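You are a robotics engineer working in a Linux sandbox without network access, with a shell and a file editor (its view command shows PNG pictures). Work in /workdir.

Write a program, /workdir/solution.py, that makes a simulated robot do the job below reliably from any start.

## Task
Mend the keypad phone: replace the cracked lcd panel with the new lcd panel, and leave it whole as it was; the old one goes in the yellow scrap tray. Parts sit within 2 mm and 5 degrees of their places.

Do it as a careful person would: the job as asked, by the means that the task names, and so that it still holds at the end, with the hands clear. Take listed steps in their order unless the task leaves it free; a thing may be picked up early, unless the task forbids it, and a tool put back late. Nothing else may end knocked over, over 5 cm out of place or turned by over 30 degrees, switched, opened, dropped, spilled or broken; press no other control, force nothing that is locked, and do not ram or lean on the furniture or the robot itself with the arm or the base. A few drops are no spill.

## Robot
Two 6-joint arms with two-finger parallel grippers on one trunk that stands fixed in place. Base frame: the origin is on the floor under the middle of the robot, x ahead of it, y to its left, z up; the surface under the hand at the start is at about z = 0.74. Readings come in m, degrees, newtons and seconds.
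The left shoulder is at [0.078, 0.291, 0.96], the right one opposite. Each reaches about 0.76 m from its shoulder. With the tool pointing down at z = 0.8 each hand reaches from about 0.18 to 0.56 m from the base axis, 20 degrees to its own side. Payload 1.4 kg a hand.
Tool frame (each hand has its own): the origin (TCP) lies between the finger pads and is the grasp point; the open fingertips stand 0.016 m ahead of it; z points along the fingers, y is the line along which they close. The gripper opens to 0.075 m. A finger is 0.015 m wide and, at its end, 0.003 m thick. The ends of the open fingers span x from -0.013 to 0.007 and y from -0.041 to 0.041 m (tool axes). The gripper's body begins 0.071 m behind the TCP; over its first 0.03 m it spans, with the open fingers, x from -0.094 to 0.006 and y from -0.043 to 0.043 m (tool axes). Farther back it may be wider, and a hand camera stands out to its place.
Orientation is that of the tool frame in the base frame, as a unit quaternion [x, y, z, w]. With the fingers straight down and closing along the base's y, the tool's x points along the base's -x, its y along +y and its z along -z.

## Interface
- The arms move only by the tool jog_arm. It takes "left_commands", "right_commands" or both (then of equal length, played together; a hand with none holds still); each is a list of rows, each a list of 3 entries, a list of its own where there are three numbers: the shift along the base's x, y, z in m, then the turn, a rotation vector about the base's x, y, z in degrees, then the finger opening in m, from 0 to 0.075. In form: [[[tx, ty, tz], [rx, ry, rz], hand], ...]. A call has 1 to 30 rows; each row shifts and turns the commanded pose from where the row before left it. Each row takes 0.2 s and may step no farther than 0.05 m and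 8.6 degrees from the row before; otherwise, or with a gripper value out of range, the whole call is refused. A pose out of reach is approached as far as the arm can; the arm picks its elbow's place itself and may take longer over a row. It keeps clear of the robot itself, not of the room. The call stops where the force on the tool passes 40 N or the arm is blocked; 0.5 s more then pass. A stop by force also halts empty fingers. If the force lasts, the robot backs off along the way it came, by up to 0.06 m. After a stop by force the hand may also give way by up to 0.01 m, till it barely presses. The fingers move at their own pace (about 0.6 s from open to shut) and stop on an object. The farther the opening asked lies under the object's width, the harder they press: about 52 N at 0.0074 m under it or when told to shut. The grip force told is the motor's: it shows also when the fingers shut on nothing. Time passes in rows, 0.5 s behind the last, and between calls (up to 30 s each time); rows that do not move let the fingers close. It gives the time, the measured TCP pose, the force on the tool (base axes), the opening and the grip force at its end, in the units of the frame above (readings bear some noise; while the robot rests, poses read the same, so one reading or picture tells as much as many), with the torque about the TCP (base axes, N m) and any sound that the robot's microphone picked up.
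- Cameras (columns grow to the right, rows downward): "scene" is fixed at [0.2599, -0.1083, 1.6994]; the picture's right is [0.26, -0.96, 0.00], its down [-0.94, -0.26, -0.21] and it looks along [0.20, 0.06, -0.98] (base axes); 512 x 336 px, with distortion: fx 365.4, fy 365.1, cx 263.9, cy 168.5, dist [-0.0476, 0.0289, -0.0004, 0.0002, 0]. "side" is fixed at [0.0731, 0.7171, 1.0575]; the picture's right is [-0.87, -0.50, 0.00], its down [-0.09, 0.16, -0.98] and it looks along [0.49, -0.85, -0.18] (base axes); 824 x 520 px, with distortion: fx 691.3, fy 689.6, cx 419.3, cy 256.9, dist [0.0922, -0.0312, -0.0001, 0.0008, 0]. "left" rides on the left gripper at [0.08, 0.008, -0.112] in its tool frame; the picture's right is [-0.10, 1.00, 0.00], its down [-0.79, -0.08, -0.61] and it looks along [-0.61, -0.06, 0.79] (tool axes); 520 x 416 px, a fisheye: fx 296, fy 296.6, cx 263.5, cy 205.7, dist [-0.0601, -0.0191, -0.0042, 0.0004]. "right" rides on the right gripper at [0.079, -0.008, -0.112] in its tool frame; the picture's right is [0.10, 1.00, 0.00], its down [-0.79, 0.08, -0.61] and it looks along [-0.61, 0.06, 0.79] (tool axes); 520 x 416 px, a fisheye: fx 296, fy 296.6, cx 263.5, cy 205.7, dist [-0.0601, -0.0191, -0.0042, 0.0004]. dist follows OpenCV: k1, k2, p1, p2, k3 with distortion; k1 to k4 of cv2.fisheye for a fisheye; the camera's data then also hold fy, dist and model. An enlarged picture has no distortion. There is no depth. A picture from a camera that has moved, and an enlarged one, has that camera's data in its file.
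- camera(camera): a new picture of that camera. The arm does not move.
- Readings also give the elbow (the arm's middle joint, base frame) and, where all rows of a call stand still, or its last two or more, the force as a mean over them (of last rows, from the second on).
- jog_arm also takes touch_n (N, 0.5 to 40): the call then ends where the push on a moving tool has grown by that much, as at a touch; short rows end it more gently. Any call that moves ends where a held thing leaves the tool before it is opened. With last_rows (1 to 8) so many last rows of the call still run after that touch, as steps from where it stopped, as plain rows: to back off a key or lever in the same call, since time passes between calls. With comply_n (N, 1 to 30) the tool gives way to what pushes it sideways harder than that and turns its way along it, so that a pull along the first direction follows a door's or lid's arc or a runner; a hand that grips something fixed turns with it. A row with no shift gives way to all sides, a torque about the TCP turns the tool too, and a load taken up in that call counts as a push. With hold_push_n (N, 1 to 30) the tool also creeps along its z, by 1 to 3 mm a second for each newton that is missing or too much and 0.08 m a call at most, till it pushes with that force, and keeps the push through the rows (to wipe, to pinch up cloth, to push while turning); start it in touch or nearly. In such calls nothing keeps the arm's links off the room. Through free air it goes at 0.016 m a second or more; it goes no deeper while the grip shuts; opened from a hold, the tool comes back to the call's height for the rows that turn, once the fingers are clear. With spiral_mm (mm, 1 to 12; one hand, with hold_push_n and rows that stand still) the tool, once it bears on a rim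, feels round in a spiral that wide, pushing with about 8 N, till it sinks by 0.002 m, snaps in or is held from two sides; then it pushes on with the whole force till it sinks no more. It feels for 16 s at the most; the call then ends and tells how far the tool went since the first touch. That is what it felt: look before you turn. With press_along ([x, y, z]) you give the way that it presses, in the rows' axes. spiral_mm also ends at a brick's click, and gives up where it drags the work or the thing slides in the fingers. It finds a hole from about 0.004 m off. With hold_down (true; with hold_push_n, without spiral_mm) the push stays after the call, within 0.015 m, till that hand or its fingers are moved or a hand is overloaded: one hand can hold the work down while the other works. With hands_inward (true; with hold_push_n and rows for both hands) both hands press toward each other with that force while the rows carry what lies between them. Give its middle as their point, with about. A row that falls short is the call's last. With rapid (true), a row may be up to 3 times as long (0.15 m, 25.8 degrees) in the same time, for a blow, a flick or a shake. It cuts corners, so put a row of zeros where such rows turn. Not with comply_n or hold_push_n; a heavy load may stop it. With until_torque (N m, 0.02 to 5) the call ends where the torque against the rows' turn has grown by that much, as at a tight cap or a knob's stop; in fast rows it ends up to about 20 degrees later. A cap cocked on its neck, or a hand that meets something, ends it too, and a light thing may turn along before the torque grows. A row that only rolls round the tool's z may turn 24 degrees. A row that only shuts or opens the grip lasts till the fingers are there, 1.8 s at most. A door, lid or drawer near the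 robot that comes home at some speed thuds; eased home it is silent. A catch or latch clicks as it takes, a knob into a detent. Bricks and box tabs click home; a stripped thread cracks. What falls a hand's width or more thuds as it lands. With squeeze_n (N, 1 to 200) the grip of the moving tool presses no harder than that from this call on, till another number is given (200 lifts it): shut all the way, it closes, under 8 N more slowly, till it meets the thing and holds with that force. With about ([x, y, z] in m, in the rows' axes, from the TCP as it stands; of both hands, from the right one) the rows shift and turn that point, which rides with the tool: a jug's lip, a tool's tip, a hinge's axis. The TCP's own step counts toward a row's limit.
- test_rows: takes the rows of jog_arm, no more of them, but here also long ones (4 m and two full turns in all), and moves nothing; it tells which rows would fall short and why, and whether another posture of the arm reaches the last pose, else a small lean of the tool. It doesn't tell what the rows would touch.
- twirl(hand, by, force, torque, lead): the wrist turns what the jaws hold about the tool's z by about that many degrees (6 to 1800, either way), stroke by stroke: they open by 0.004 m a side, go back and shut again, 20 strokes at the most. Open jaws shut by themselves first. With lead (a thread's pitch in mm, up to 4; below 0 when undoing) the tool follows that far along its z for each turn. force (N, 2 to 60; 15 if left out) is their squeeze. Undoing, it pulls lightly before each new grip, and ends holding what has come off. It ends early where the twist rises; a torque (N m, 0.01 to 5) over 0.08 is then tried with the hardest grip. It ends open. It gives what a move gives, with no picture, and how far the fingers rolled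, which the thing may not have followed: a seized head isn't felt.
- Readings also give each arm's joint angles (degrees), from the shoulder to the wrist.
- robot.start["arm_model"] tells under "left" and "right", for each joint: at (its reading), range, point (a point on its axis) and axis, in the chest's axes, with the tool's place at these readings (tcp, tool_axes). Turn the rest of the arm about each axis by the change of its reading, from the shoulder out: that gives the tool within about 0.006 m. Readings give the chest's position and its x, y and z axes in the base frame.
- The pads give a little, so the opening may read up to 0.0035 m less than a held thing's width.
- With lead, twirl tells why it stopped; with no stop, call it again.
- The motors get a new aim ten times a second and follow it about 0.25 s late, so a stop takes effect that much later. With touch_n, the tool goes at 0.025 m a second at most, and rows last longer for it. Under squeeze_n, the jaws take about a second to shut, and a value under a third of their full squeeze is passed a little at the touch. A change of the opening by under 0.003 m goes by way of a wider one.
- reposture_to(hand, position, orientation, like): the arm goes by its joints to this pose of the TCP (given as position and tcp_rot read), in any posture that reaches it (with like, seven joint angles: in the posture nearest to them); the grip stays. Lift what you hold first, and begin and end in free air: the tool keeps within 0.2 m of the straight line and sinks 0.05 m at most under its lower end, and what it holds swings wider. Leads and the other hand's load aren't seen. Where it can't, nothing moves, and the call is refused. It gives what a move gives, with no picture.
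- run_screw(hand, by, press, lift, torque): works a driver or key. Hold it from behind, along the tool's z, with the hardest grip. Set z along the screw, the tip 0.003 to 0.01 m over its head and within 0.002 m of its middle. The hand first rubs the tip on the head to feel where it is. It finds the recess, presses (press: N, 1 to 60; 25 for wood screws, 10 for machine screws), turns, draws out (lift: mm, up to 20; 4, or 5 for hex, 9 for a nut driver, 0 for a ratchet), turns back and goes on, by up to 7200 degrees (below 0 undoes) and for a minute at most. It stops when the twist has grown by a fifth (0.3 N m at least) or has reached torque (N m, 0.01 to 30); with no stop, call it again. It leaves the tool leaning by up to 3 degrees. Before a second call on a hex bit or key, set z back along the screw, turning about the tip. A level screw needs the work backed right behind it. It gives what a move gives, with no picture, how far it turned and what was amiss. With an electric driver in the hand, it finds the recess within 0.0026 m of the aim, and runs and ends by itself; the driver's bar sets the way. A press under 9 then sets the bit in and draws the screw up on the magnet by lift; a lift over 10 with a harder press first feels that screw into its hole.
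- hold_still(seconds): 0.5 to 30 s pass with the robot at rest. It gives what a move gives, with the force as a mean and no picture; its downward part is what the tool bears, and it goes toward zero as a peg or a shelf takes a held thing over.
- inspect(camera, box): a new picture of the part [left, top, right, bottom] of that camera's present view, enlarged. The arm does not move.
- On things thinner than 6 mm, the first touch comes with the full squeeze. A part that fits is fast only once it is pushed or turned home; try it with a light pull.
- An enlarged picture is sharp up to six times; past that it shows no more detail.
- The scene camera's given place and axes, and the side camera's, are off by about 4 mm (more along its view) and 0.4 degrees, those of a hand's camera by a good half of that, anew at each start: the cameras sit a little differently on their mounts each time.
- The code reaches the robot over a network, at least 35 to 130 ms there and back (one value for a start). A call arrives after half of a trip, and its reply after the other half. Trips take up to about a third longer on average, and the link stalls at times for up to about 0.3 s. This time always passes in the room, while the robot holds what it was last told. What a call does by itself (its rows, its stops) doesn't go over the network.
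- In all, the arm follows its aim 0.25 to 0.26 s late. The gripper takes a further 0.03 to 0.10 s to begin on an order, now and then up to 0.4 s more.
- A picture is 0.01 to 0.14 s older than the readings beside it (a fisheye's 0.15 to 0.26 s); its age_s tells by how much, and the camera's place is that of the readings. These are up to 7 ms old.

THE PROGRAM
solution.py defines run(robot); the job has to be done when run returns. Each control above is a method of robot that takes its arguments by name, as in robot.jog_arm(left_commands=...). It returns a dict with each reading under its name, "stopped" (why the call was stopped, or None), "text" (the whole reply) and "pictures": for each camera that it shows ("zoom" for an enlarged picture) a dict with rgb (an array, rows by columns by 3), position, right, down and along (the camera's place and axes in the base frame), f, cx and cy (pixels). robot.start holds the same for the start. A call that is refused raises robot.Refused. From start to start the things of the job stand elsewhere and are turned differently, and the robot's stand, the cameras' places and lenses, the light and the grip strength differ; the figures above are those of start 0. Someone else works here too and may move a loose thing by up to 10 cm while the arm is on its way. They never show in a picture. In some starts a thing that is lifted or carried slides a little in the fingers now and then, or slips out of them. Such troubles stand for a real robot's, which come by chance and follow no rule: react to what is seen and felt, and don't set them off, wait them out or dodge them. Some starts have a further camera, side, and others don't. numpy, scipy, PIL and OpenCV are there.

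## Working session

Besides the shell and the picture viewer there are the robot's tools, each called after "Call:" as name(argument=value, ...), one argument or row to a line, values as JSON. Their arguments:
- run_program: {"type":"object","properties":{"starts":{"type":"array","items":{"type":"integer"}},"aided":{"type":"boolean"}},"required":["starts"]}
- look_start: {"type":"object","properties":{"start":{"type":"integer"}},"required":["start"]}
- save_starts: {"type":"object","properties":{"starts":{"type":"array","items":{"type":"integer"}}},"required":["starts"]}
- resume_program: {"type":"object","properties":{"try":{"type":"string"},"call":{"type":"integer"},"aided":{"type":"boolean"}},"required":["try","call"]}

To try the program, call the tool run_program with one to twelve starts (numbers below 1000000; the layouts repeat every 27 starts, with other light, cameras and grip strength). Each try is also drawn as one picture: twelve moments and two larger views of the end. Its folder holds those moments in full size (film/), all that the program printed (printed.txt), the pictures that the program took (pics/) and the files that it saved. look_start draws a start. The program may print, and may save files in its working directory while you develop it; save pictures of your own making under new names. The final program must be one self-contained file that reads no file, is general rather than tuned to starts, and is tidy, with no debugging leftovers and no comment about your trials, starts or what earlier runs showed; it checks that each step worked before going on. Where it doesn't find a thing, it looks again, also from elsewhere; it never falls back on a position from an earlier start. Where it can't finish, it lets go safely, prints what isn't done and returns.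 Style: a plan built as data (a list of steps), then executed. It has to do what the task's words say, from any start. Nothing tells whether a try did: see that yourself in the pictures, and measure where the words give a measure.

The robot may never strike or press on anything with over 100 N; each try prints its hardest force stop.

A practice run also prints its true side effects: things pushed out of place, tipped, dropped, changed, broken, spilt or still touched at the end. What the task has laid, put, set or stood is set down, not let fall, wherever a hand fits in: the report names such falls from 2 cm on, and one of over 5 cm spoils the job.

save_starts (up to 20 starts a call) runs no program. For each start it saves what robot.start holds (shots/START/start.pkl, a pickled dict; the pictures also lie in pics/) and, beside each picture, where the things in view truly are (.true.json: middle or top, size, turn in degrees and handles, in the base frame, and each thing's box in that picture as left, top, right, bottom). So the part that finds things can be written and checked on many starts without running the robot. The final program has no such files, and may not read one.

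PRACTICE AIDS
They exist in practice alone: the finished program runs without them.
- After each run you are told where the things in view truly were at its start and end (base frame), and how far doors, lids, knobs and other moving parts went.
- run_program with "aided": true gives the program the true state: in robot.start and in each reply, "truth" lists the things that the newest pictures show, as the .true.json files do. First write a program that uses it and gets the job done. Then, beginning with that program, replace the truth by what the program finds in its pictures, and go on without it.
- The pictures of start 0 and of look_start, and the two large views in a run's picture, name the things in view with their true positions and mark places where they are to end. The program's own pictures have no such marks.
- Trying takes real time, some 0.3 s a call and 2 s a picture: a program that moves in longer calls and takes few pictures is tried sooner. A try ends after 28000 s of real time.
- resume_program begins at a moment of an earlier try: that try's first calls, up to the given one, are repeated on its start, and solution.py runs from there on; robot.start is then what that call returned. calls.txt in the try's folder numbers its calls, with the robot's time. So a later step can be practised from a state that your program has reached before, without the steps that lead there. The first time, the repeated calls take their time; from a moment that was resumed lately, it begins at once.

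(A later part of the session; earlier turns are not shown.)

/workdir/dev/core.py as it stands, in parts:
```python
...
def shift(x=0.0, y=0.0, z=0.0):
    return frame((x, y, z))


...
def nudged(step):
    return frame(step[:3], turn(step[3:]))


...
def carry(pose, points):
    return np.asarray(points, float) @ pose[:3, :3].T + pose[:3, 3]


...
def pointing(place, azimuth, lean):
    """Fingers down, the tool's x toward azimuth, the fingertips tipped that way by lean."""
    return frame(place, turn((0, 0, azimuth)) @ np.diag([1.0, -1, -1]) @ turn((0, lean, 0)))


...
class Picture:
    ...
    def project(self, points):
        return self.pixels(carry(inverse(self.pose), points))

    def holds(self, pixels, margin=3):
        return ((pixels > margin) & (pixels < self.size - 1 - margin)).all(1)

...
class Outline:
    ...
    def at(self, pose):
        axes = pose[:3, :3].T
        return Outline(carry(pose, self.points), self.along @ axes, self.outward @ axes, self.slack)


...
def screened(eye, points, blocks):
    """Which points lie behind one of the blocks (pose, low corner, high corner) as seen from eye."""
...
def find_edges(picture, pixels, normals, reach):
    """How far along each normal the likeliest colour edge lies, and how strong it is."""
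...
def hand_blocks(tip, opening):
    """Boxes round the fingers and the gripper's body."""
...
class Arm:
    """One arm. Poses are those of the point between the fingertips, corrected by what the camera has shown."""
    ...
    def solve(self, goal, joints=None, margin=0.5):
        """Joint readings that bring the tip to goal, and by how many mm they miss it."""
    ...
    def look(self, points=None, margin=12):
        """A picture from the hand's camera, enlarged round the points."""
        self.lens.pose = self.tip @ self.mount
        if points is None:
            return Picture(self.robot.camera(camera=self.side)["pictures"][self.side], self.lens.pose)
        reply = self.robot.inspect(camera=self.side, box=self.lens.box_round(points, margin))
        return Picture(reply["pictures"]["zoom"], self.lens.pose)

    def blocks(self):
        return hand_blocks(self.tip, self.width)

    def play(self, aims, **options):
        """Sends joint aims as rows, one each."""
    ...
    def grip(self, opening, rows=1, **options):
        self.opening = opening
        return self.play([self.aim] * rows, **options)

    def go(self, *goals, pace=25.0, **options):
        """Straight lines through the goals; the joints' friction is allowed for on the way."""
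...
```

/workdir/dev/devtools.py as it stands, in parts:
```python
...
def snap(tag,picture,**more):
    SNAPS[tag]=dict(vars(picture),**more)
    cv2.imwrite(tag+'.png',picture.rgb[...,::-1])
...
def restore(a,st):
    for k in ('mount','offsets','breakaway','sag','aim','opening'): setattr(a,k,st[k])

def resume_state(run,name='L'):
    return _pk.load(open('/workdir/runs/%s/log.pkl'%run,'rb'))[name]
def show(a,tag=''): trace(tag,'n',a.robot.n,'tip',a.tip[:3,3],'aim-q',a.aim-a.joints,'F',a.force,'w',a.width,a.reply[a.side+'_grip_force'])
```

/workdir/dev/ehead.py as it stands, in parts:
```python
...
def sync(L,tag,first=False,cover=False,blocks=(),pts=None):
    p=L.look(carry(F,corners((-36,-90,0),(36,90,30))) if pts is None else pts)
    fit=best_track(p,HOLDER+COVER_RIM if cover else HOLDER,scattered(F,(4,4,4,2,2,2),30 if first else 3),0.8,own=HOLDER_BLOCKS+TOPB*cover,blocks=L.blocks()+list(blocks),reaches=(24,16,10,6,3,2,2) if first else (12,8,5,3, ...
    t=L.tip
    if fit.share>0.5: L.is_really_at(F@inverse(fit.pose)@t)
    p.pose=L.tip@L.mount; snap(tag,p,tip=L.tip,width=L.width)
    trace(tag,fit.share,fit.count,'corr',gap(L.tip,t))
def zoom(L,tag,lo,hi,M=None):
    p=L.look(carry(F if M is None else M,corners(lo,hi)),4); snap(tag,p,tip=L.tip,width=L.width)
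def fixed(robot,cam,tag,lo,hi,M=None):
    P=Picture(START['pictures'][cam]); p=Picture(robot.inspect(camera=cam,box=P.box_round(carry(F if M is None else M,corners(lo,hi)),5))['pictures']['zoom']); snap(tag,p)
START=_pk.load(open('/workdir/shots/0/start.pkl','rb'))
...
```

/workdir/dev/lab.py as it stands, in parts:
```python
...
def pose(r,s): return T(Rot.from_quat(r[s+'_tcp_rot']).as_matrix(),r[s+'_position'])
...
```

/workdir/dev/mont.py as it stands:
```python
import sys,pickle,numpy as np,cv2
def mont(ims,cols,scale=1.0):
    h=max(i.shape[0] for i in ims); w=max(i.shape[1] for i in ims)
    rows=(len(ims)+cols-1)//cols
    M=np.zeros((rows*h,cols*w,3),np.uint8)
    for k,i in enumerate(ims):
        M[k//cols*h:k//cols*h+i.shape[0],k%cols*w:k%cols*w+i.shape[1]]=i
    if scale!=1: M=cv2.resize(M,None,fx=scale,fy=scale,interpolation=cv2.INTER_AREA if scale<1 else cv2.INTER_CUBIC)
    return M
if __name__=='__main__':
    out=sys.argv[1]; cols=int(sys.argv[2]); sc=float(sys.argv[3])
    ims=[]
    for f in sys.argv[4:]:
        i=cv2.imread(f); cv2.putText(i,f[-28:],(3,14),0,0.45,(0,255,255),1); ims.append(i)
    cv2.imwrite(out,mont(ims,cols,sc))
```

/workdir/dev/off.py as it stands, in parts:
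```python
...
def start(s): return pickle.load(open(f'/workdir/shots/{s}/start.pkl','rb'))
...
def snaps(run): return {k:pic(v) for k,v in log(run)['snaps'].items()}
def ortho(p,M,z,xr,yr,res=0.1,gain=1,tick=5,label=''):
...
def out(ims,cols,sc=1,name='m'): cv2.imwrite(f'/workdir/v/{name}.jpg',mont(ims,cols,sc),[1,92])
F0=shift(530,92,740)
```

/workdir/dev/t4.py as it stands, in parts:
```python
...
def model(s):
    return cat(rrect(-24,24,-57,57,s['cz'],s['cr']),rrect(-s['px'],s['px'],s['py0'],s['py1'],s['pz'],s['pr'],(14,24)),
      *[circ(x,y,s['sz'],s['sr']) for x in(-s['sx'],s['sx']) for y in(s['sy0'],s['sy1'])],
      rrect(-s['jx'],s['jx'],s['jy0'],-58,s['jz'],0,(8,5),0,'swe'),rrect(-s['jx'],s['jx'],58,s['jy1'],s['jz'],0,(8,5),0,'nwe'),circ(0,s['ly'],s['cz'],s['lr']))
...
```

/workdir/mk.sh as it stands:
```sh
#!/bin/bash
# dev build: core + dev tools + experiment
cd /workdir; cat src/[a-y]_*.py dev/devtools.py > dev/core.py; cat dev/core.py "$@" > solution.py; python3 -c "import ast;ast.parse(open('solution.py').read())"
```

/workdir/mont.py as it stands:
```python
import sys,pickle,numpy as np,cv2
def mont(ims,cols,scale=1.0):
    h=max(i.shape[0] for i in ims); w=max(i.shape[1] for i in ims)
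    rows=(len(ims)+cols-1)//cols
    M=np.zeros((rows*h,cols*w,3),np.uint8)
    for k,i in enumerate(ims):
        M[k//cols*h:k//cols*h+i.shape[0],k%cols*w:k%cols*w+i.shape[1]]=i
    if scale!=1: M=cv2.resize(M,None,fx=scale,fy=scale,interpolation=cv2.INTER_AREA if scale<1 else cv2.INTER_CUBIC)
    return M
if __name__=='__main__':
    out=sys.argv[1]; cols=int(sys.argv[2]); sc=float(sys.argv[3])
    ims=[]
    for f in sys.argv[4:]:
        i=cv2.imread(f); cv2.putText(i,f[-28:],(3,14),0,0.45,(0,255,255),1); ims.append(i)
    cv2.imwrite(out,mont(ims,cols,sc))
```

View /workdir/v/m.jpg

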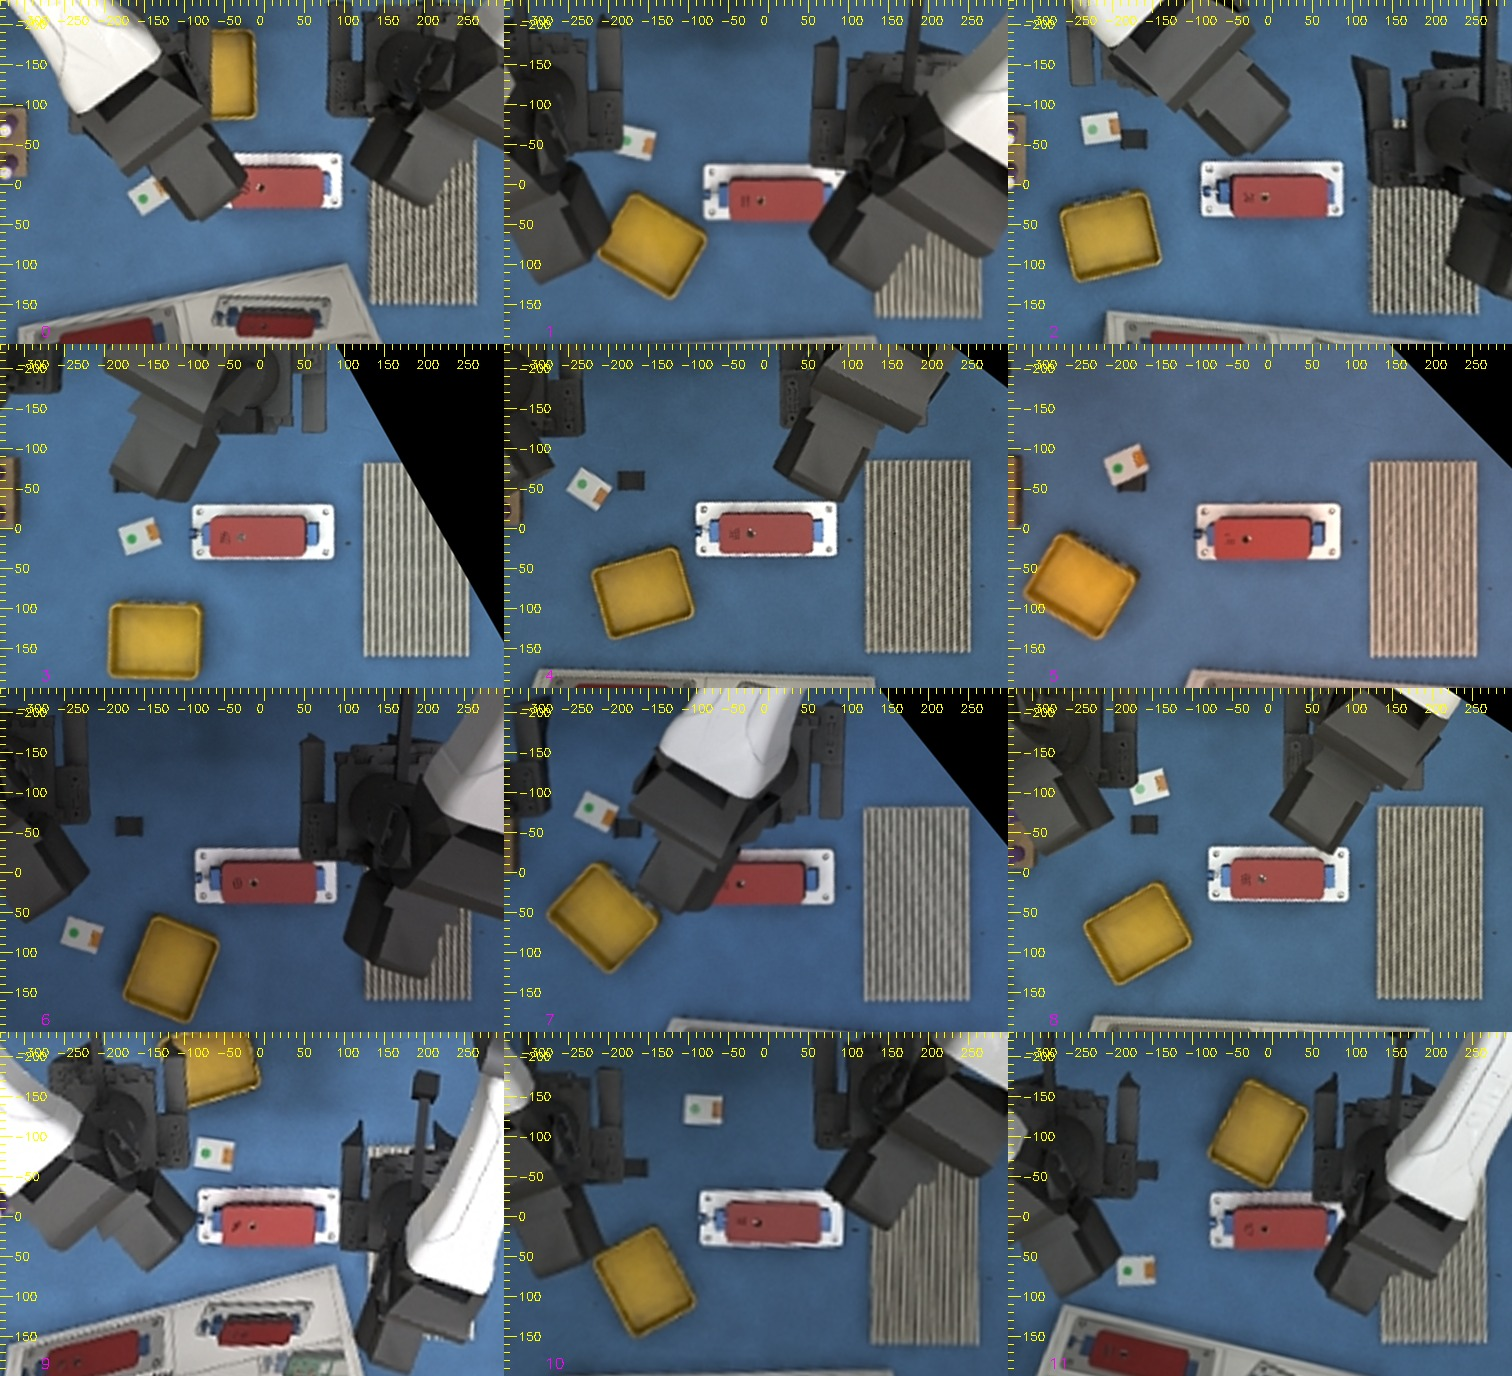

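```bash
cd /workdir/dev && python3 -c "
from off import *
class Rb: pass
r=Rb(); r.start=start(0)
L=Arm(r,'left'); R=Arm(r,'right')
print(L.limits.T); print(R.limits.T)
print(L.pivots, L.axes, L.home, L.home_tip)
for y0 in (42,92,142):
  for name,p in (('lcd',(530,y0-24,766)),('mid',(530,y0,769)),('matA',(480,y0+190,745)),('matB',(560,y0+190,745)),('matC',(620,y0+190,745))):
    for az,lean in ((270,0),(270,6),(270,12),(90,0),(90,-6),(90,-12)):
        q=L.joints
        for t in np.linspace(0,1,6)[1:]:
            q,e=L.solve(pointing(np.array(p)*t+(1-t)*np.array((400,150,850)),180+(az-180)*t,lean*t),q)
        print(y0,name,az,lean,q,round(e,1))
"
```

```text
[[-148.00  -88.00    2.00  -88.00    2.00 -118.00]
 [ 173.00  118.00  175.00   88.00  178.00  118.00]]
[[-148.00  -88.00    2.00  -88.00    2.00 -118.00]
 [ 173.00  118.00  175.00   88.00  178.00  118.00]]
[[  60.06  299.99  919.10]
 [  77.66  290.48  960.00]
 [ 119.55  268.08 1219.70]
 [ 341.33  149.33 1202.00]
 [ 376.73  130.42 1128.30]
 [ 342.23  149.13 1092.70]] [[ 0.00  0.00 -1.00]
 [ 0.47  0.88  0.00]
 [ 0.47  0.88  0.00]
 [ 0.47  0.88  0.00]
 [ 0.88 -0.47  0.01]
 [-0.01 -0.00  1.00]] [28.16 10.36 97.42 71.76 90.30 27.50] [[ -1.00   0.01   0.01 299.58]
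 [  0.01   1.00   0.00 149.75]
 [ -0.01   0.00  -1.00 945.30]
 [  0.00   0.00   0.00   1.00]]
42 lcd 270 0 [ 26.85  74.68  30.77  74.55  90.00 116.86] 0.0
42 lcd 270 6 [ 24.99  68.74  43.93  64.78  84.57 115.13] 0.0
42 lcd 270 12 [ 23.15  65.45  52.24  57.52  78.98 113.63] 0.0
42 lcd 90 0 [ 34.76  88.95   2.50  87.45  90.02 -55.39] 36.5
42 lcd 90 -6 [ 33.14  78.69  22.50  74.86  84.99 -56.75] 24.2
42 lcd 90 -12 [ 31.43  87.99   2.87  82.45  79.79 -57.98] 11.0
42 mid 270 0 [ 24.47  68.70  42.02  69.27  90.00 114.48] 0.0
42 mid 270 6 [ 22.54  64.91  50.81  61.97  84.46 112.67] 0.0
42 mid 270 12 [ 20.63  62.53  57.29  55.89  78.78 111.07] 0.0
42 mid 90 0 [ 32.73  86.24   7.16  85.90  90.01 -57.36] 26.4
42 mid 90 -6 [ 31.03  87.99   2.50  85.99  84.87 -58.84] 12.8
42 mid 90 -12 [ 29.24  79.87  18.50  75.70  79.55 -60.20] 0.0
42 matA 270 0 [ 3.26 46.42 91.24 42.33 90.00 93.27] 0.0
42 matA 270 6 [ 0.70 46.99 91.69 41.24 84.00 90.71] 0.0
42 matA 270 12 [-1.78 48.09 91.64 40.64 78.01 88.20] 0.0
42 matA 90 0 [ 14.93  49.08  86.13  44.79  90.00 -75.06] 0.0
42 matA 90 -6 [ 12.45  47.45  88.30  42.95  84.14 -77.47] 0.0
42 matA 90 -12 [  9.88  46.35  89.98  41.58  78.18 -79.89] 0.0
42 matB 270 0 [ 2.74 64.68 55.57 59.75 90.00 92.75] 0.0
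42 matB 270 6 [ 0.58 65.02 56.23 58.69 84.00 90.60] 0.0
42 matB 270 12 [-1.49 65.95 56.15 58.21 78.01 88.49] 0.0
42 matB 90 0 [ 12.63  68.76  47.44  63.80  90.00 -77.36] 0.0
42 matB 90 -6 [ 10.50  66.53  51.05  61.33  84.10 -79.43] 0.0
42 matB 90 -12 [  8.32  65.02  53.67  59.54  78.13 -81.48] 0.0
42 matC 270 0 [ 2.44 81.34 22.50 75.47 89.99 92.57] 25.1
42 matC 270 6 [ 0.52 81.93 22.50 74.85 84.00 90.72] 24.2
42 matC 270 12 [-1.32 92.49  2.50 84.53 78.01 88.94] 23.6
42 matC 90 0 [ 11.32  91.16   2.50  85.31  90.01 -78.85] 33.8
42 matC 90 -6 [  9.41  78.57  27.43  71.95  84.10 -80.59] 29.0
42 matC 90 -12 [  7.46  90.57   2.50  84.50  78.12 -82.33] 26.7
92 lcd 270 0 [ 21.79  64.81  50.39  64.80  90.00 111.81] 0.0
92 lcd 270 6 [ 19.79  62.18  56.86  58.91  84.36 109.90] 0.0
92 lcd 270 12 [ 17.81  60.54  61.91  53.82  78.59 108.19] 0.0
92 lcd 90 0 [ 30.43  75.34  29.75  74.17  90.01 -59.67] 11.5
92 lcd 90 -6 [ 28.64  81.09  16.98  79.04  84.74 -61.21] 0.0
92 lcd 90 -12 [ 26.77  70.06  38.89  65.57  79.31 -62.70] 0.0
92 mid 270 0 [ 19.23  61.77  55.64  62.58  90.00 109.24] 0.0
92 mid 270 6 [ 17.16  59.79  60.83  57.60  84.27 107.26] 0.0
92 mid 270 12 [ 15.12  58.61  64.95  53.26  78.42 105.45] 0.0
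92 mid 90 0 [ 28.20  82.73  13.76  83.39  90.00 -61.81] 0.9
92 mid 90 -6 [ 26.34  70.85  36.94  69.54  84.63 -63.52] 0.0
92 mid 90 -12 [ 24.39  65.58  47.06  62.34  79.09 -65.11] 0.0
92 matA 270 0 [-3.56 46.44 91.19 42.36 90.00 86.46] 0.0
92 matA 270 6 [-6.10 47.59 90.53 42.52 84.04 83.87] 0.0
92 matA 270 12 [-8.54 49.25 89.38 43.17 78.14 81.29] 0.0
92 matA 90 0 [  8.40  47.15  89.84  43.01  90.00 -81.59] 0.0
92 matA 90 -6 [  5.81  46.12  90.84  42.43  84.03 -84.15] 0.0
92 matA 90 -12 [  3.15  45.63  91.34  42.36  78.02 -86.76] 0.0
92 matB 270 0 [-2.99 64.71 55.50 59.78 90.00 87.02] 0.0
92 matB 270 6 [-5.13 65.88 54.51 60.15 84.03 84.85] 0.0
92 matB 270 12 [-7.19 67.65 52.74 61.12 78.10 82.67] 0.0
92 matB 90 0 [  7.07  65.74  53.46  60.80  90.00 -82.92] 0.0
92 matB 90 -6 [  4.88  64.55  54.97  59.97  84.02 -85.08] 0.0
92 matB 90 -12 [  2.65  63.99  55.72  59.73  78.02 -87.28] 0.0
92 matC 270 0 [-2.67 79.68 25.88 73.66 89.99 87.47] 24.2
92 matC 270 6 [-4.58 81.93 22.50 75.31 84.02 85.60] 26.4
92 matC 270 12 [-6.41 92.51  2.50 85.47 78.08 83.78] 27.8
92 matC 90 0 [  6.32  81.35  22.50  75.39  90.01 -83.80] 27.8
92 matC 90 -6 [  4.38  77.36  29.81  71.16  84.04 -85.67] 23.5
92 matC 90 -12 [  2.38  90.55   2.50  85.68  78.03 -87.52] 24.2
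142 lcd 270 0 [ 16.35  59.63  60.52  59.85  90.00 106.37] 0.0
142 lcd 270 6 [ 14.22  58.23  64.57  55.71  84.19 104.31] 0.0
142 lcd 270 12 [ 12.13  57.53  67.77  52.14  78.27 102.40] 0.0
142 lcd 90 0 [ 25.68  71.41  37.32  71.28  90.00 -64.31] 0.0
142 lcd 90 -6 [ 23.74  66.13  46.97  64.47  84.51 -66.13] 0.0
142 lcd 90 -12 [ 21.71  62.39  53.99  59.13  78.87 -67.84] 0.0
142 mid 270 0 [ 13.62  57.65  63.64  58.71  90.00 103.64] 0.0
142 mid 270 6 [ 11.44  56.67  66.88  55.26  84.12 101.51] 0.0
142 mid 270 12 [ 9.30 56.32 69.38 52.32 78.16 99.52] 0.0
142 mid 90 0 [ 23.26  66.66  46.05  67.29  90.00 -66.73] 0.0
142 mid 90 -6 [ 21.24  62.72  52.96  62.14  84.41 -68.64] 0.0
142 mid 90 -12 [ 19.14  59.74  58.41  57.86  78.68 -70.45] 0.0
142 matA 270 0 [-10.27  47.57  89.04  43.39  90.00  79.74] 0.0
142 matA 270 6 [-12.74  49.29  87.23  44.80  84.15  77.21] 0.0
142 matA 270 12 [-15.07  51.52  84.93  46.71  78.42  74.63] 0.0
142 matA 90 0 [  1.64  46.34  91.40  42.26  90.00 -88.35] 0.0
142 matA 90 -6 [ -0.99  45.90  91.26  42.95  84.00 -90.99] 0.0
142 matA 90 -12 [ -3.66  46.01  90.61  44.15  78.03 -93.73] 0.0
142 matB 270 0 [-8.66 66.36 52.22 61.41 90.00 81.36] 0.0
142 matB 270 6 [-10.75  68.48  49.31  63.33  84.11  79.20] 0.0
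142 matB 270 12 [-12.74  71.35  45.31  66.02  78.30  77.00] 0.0
142 matB 90 0 [  1.37  64.56  55.80  59.64  90.00 -88.61] 0.0
142 matB 90 -6 [ -0.84  64.24  55.59  60.26  84.00 -90.83] 0.0
142 matB 90 -12 [ -3.08  64.54  54.62  61.49  78.02 -93.13] 0.0
142 matC 270 0 [-7.75 81.26 22.70 75.22 89.99 82.41] 29.2
142 matC 270 6 [-9.62 89.65  6.76 83.66 84.08 80.59] 33.0
142 matC 270 12 [-11.41  92.54   2.50  86.25  78.23  78.77] 36.0
142 matC 90 0 [  1.23  81.33  22.50  75.49  90.01 -88.88] 24.8
142 matC 90 -6 [ -0.74  90.72   2.50  86.10  84.02 -90.78] 24.3
142 matC 90 -12 [ -2.73  90.56   2.50  86.71  78.04 -92.74] 25.5
```

```bash
cd /workdir && cat > dev/e3.py <<'EOF'
def main(robot,st):
    robot.start=dict(START,**robot.r.start) if 'left_position' in robot.r.start else None
    L=st['L']=Arm(type('X',(),dict(start=START))(),'left'); L.robot=robot
    restore(L,resume_state('011_start0')); L.play([L.aim]); show(L,'resumed')
    L.go(pointing((525,100,830),270,12),pointing((478,283,800),270,12)); show(L,'over mat')
    snap('w1',L.look(),tip=L.tip)
    zoom(L,'mat',(-90,120,0),(30,260,10))
    fixed(robot,'side','s1',(-90,120,0),(30,260,60))
    G=pointing((478,283,749),270,12)
    L.go(shift(z=10)@G,pace=10); show(L,'low'); fixed(robot,'side','s2',(-80,125,0),(-20,257,25))
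    for k in range(3):
        L.go(shift(z=4-4*k)@G,pace=3); show(L,'down')
    fixed(robot,'side','s3',(-80,125,0),(-20,257,25))
    L.grip(62,5); show(L,'open'); zoom(L,'put',(-90,120,0),(-10,260,20))
    L.go(shift(z=60)@G); 
    for i,(p,az,lean) in enumerate([((530,130,830),270,0),((530,150,800),270,0),((530,92,800),270,20),((530,92,800),200,0),((530,92,810),130,10)]):
        L.opening=75
        L.go(pointing(np.array(p)+(0,0,20),az,lean),pointing(p,az,lean)); sync(L,'v%d'%i,True)
        zoom(L,'v%da'%i,(-25,-58,24),(25,-10,34)); zoom(L,'v%db'%i,(-25,-25,24),(25,25,34)); zoom(L,'v%dc'%i,(-25,10,24),(25,58,34))
    L.go(pointing((450,150,880),180,0))
    fixed(robot,'side','sa',(-25,-58,24),(25,-10,34)); fixed(robot,'side','sb',(-25,-25,24),(25,25,34)); fixed(robot,'side','sc',(-25,10,24),(25,58,34))
EOF
sed -i 's/^    robot.start=dict.*$//' dev/e3.py
./mk.sh dev/ehead.py dev/e3.py
```

```text
(no output)
```

Call:
resume_program(
  try="011_start0",
  call=27,
)

```text
start 0: the program crashed; ended at 60 s after 40 calls; force stops 0; side effects: none; picture: runs/012_start0/film.png
truly, at the start (base frame, m): new lcd panel middle [0.549, -0.059, 0.742], turned -57.0 degrees; front housing middle [0.53, 0.092, 0.768], turned -90.0 degrees; rear housing middle [0.53, 0.092, 0.772], turned -90.0 degrees; red back cover middle [0.53, 0.092, 0.777], turned -90.0 degrees; scrap tray top [0.396, 0.026, 0.744], turned 2.0 degrees; yellow scrap tray middle [0.396, 0.026, 0.752], turned 2.0 degrees; purple cell middle [0.455, -0.233, 0.772], turned 98.0 degrees; purple cell middle [0.505, -0.233, 0.772], turned -90.0 degrees; purple cell middle [0.455, -0.283, 0.772], turned 145.0 degrees; purple cell middle [0.505, -0.283, 0.772], turned -43.0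 degrees; purple cell middle [0.455, -0.333, 0.772], turned -168.0 degrees; purple cell middle [0.505, -0.333, 0.772], turned 4.0 degrees; purple cell middle [0.455, -0.383, 0.772], turned -121.0 degrees; purple cell middle [0.505, -0.383, 0.772], turned 51.0 degrees; blue control board middle [0.59, -0.308, 0.755], turned -92.0 degrees
truly, at the end (base frame, m): new lcd panel middle [0.549, -0.059, 0.742], turned -57.0 degrees; green main board middle [0.53, 0.092, 0.771], turned -90.0 degrees; camera module middle [0.53, 0.073, 0.773], turned -90.0 degrees; front housing middle [0.53, 0.092, 0.768], turned -90.0 degrees; rear housing middle [0.474, 0.281, 0.753], turned -90.0 degrees; red back cover middle [0.474, 0.281, 0.758], turned -90.0 degrees; scrap tray top [0.396, 0.026, 0.744], turned 2.0 degrees; yellow scrap tray middle [0.396, 0.026, 0.752], turned 2.0 degrees; purple cell middle [0.455, -0.233, 0.772], turned 98.0 degrees; leaflet middle [0.769, -0.001, 0.873], turned -79.0 degrees; purple cell middle [0.505, -0.233, 0.772], turned -90.0 degrees; purple cell middle [0.455, -0.283, 0.772], turned 145.0 degrees; purple cell middle [0.505, -0.283, 0.772], turned -43.0 degrees; purple cell middle [0.455, -0.333, 0.772], turned -168.0 degrees; purple cell middle [0.505, -0.333, 0.772], turned 4.0 degrees; purple cell middle [0.455, -0.383, 0.772], turned -121.0 degrees
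Traceback (most recent call last):
  File "solution.py", line 518, in run
    try: main(rec,st)
         ~~~~^^^^^^^^
  File "solution.py", line 555, in main
    L.go(pointing((450,150,880),180,0))
    ~~~~^^^^^^^^^^^^^^^^^^^^^^^^^^^^^^^
  File "solution.py", line 433, in go
    return self.play(aims, rapid=True, **options)
           ~~~~~~~~~^^^^^^^^^^^^^^^^^^^^^^^^^^^^^
  File "solution.py", line 410, in play
    self.read(self.robot.jog_arm(**{self.side + "_commands": rows[first:first + 30]}, **options))
              ~~~~~~~~~~~~~~~~~~^^^^^^^^^^^^^^^^^^^^^^^^^^^^^^^^^^^^^^^^^^^^^^^^^^^^^^^^^^^^^^^^
  File "solution.py", line 498, in f
    r=getattr(s.r,name)(**kw); s.n+=1
Refused: row 6 steps farther than a row can; nothing moved
```

```bash
cd /workdir && cat runs/012_start0/trace.txt; cd runs/012_start0; python3 ../../mont.py ../../v/m.jpg 3 0.8 w1.png mat.png put.png s1.png s2.png s3.png
```

```text
resumed n 1 tip [523.14  93.74 799.86] aim-q [ 0.04 -2.12 -1.36  1.01 -0.12  0.02] F [-0.30  0.00 -2.50] w 47.5 25.9
over mat n 2 tip [474.04 285.05 795.15] aim-q [ 0.29 -0.60 -0.16 -0.32 -0.18 -0.09] F [ 2.50  0.50 -0.20] w 47.5 25.6
low n 6 tip [473.68 283.34 755.91] aim-q [ 0.07 -0.35 -0.18 -0.47 -0.18 -0.15] F [-1.30  0.10  0.70] w 47.5 25.7
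down n 8 tip [478.97 283.75 755.26] aim-q [ 0.02  0.35  0.03 -0.10 -0.16 -0.08] F [-1.40 -0.70  0.20] w 47.5 25.3
down n 9 tip [476.97 283.79 749.05] aim-q [ 0.06 -0.04  0.14 -0.43 -0.17 -0.09] F [2.20 0.70 1.60] w 47.5 25.8
down n 10 tip [477.04 283.67 748.55] aim-q [ 0.04  0.45  0.15 -0.85 -0.17 -0.06] F [-0.10  0.10  2.80] w 47.5 26.0
open n 12 tip [478.27 284.28 748.34] aim-q [ 0.09  0.44  0.14 -0.55 -0.20 -0.09] F [-0.30  0.90  0.40] w 62.9 0.0
v0 0.93 113 corr [-0.04 -1.40  1.79 -0.00  0.04 -0.07]
v1 0.88 92 corr [-0.32  2.24  0.20 -0.20 -0.02  0.32]
v2 0.92 164 corr [-1.12  0.02 -0.05  0.16 -0.02 -0.10]
v3 0.89 98 corr [ 1.49 -0.42 -1.16  0.02 -0.22  0.02]
v4 0.45 57 corr [ 0.00  0.00  0.00  0.00 -0.00  0.00]
```

View /workdir/v/m.jpg

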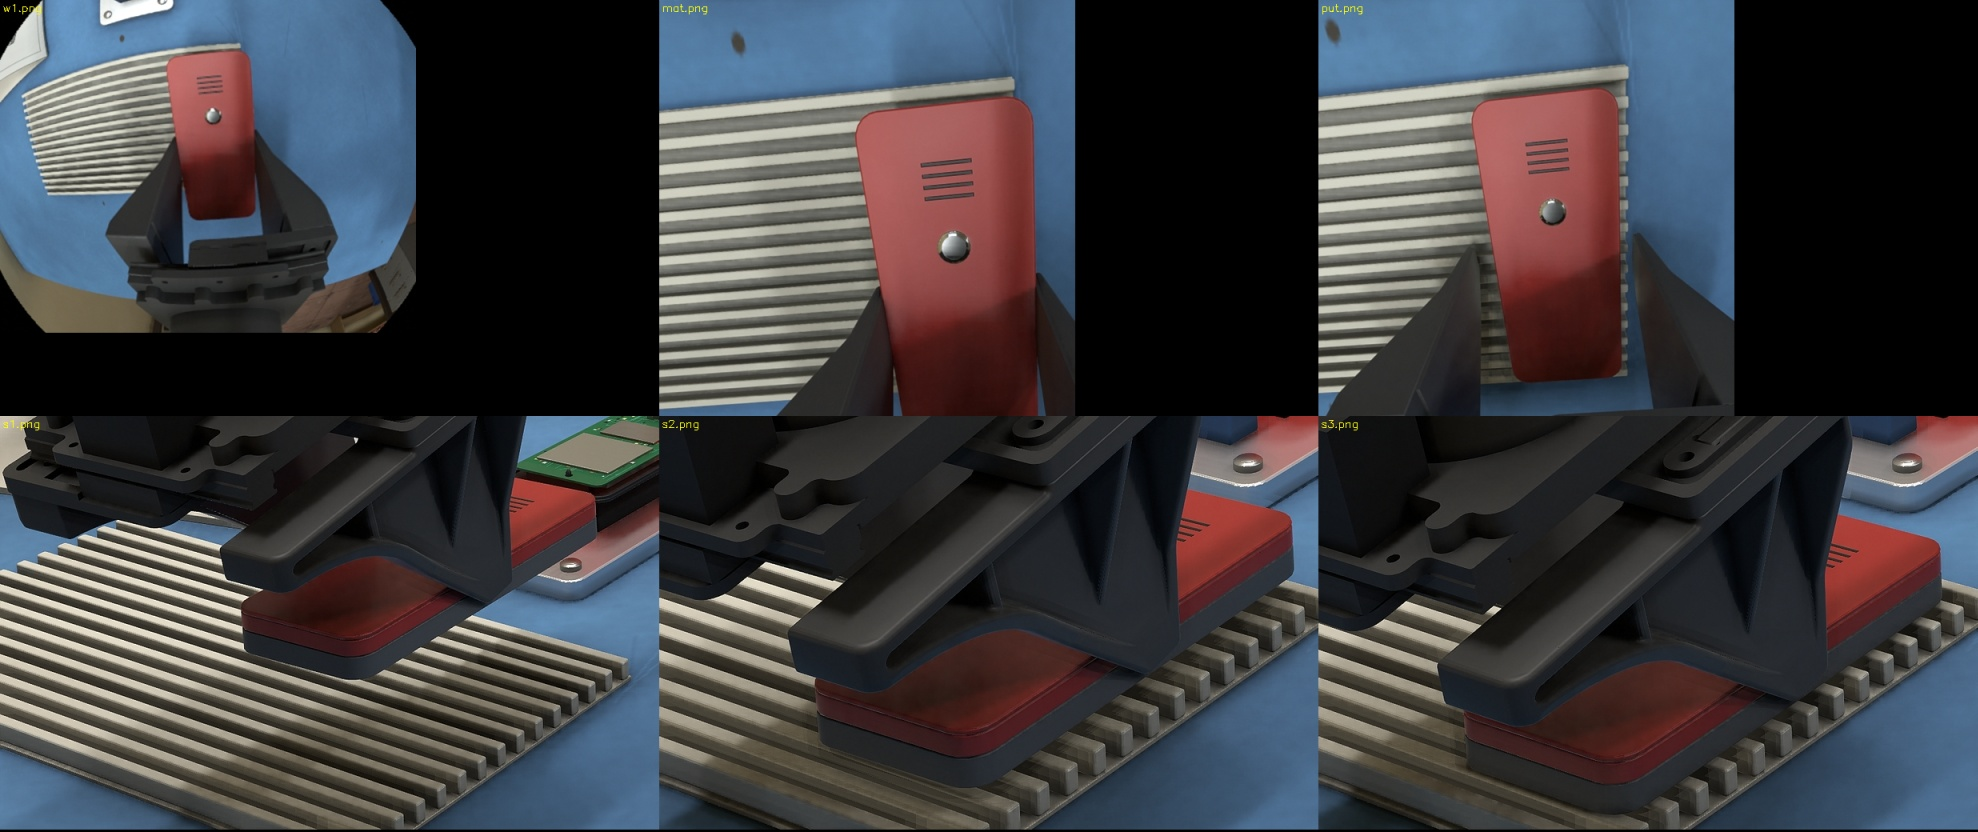

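```bash
cd /workdir/runs/012_start0; python3 ../../mont.py ../../v/m.jpg 3 1 v0a.png v0b.png v0c.png v2a.png v2b.png v2c.png v3a.png v3b.png v3c.png
```

```text
(no output)
```

View /workdir/v/m.jpg

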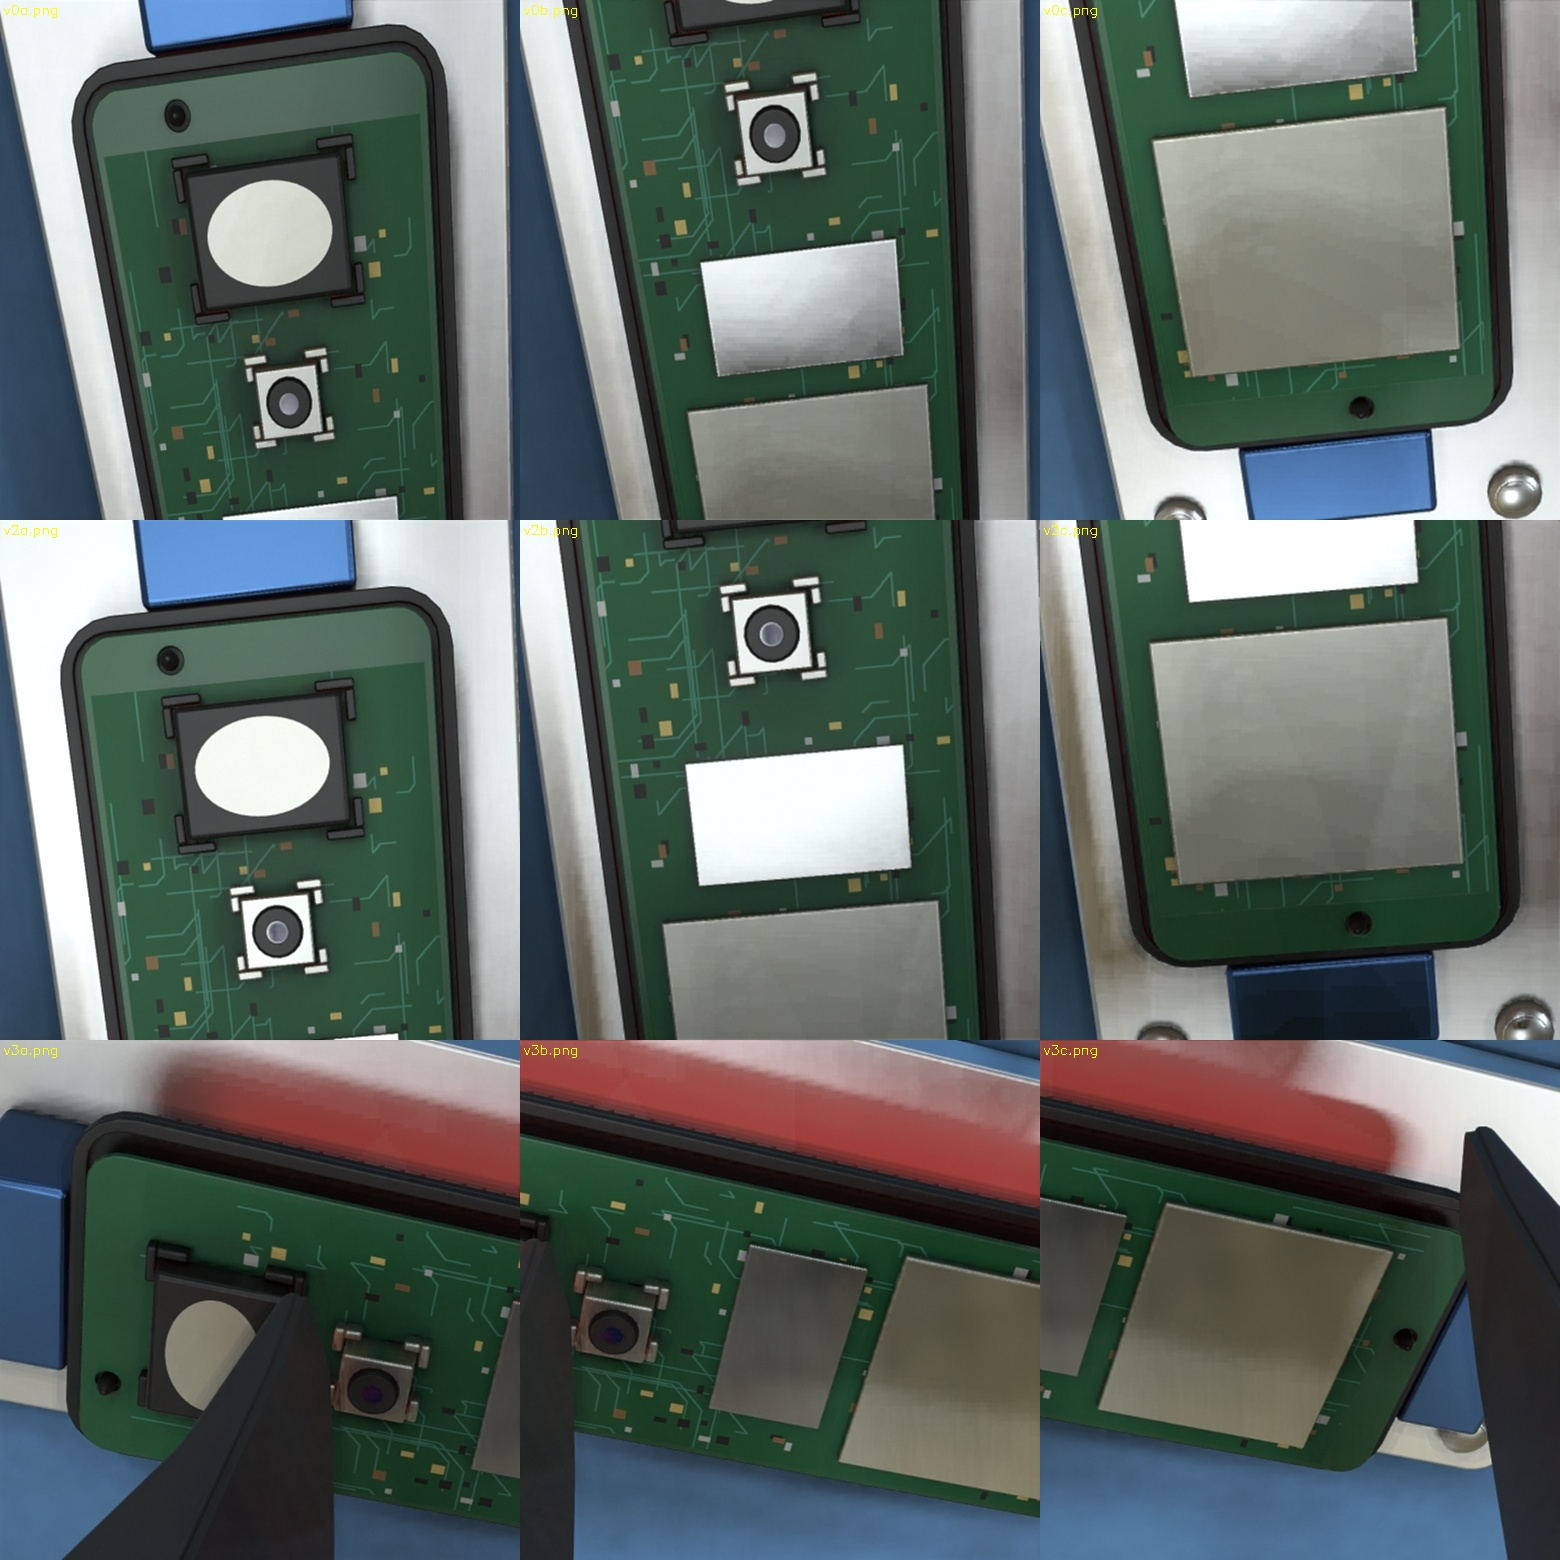

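```bash
cd /workdir/dev && cat >> off.py <<'EOF'
from scipy.optimize import least_squares
def shapefit(S,Ms,model,s0,free,rngs=(8,5,3,2,2),blocks=lambda k:(),refine=(),own=lambda s:()):
    "S: name->Picture, Ms: name->pose of the model. Fits shape parameters (and poses named in refine)."
    s=dict(s0); Ms=dict(Ms); groups=sorted(set(refine.values())) if refine else []
    for rng in rngs:
        obs={}
        for k,M in Ms.items():
            p=S[k]; o=model(s).at(M); eye=p.pose[:3,3]; sight=eye-o.points
            facing=(sight*o.outward).sum(1)/np.linalg.norm(sight,axis=1); u=p.project(o.points)
            bl=list(blocks(k))+[(M,a,b) for a,b in own(s)]+(hand_blocks(p.tip,getattr(p,'width',75)) if hasattr(p,'tip') else [])
            ok=(facing<o.slack)&p.holds(u,6)&~screened(eye,o.points,bl)
            t=p.project(o.points+0.05*o.along)-u; n=t[:,::-1]*(1,-1)/(np.linalg.norm(t,axis=1)[:,None]+1e-9)
            off,st=find_edges(p,u,n,rng); ok&=st>2.5
            obs[k]=((u+n*off[:,None])[ok],n[ok],ok)
        def res(x):
            t=dict(s); t.update(zip(free,x)); P=model(t).points; r=[]
            for k,M in Ms.items():
                e,n,ok=obs[k]
                if k in refine: i=groups.index(refine[k]); M=M@nudged(x[len(free)+6*i:len(free)+6*i+6])
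                if ok.any(): r.append(((S[k].project(carry(M,P[ok]))-e)*n).sum(1))
            r.append(0.1*(x[:len(free)]-[s0[f] for f in free])); r.append(x[len(free):]*0.3)
            return np.concatenate(r)
        o=least_squares(res,np.r_[[s[f] for f in free],np.zeros(6*len(groups))],loss='cauchy',f_scale=max(0.4,rng/5),max_nfev=20)
        s.update(zip(free,o.x))
        for k in refine:
            i=groups.index(refine[k]); Ms[k]=Ms[k]@nudged(o.x[len(free)+6*i:len(free)+6*i+6])
    print({f:round(float(s[f]),2) for f in free},'med',round(np.median(np.abs(o.fun)),2),len(o.fun))
    return s,Ms
EOF
python3 -c "
from off import *
S=snaps('012')
ims=[]
for v in ('v0','v2','v3'):
  for k,yr in (('a',(-60,-10)),('b',(-25,25)),('c',(10,60))):
    ims.append(ortho(S[v+k],F0,29.5,(-26,26),yr,0.09,gain=1.6,label=v+k))
out(ims,3)
"
```

```text
(no output)
```

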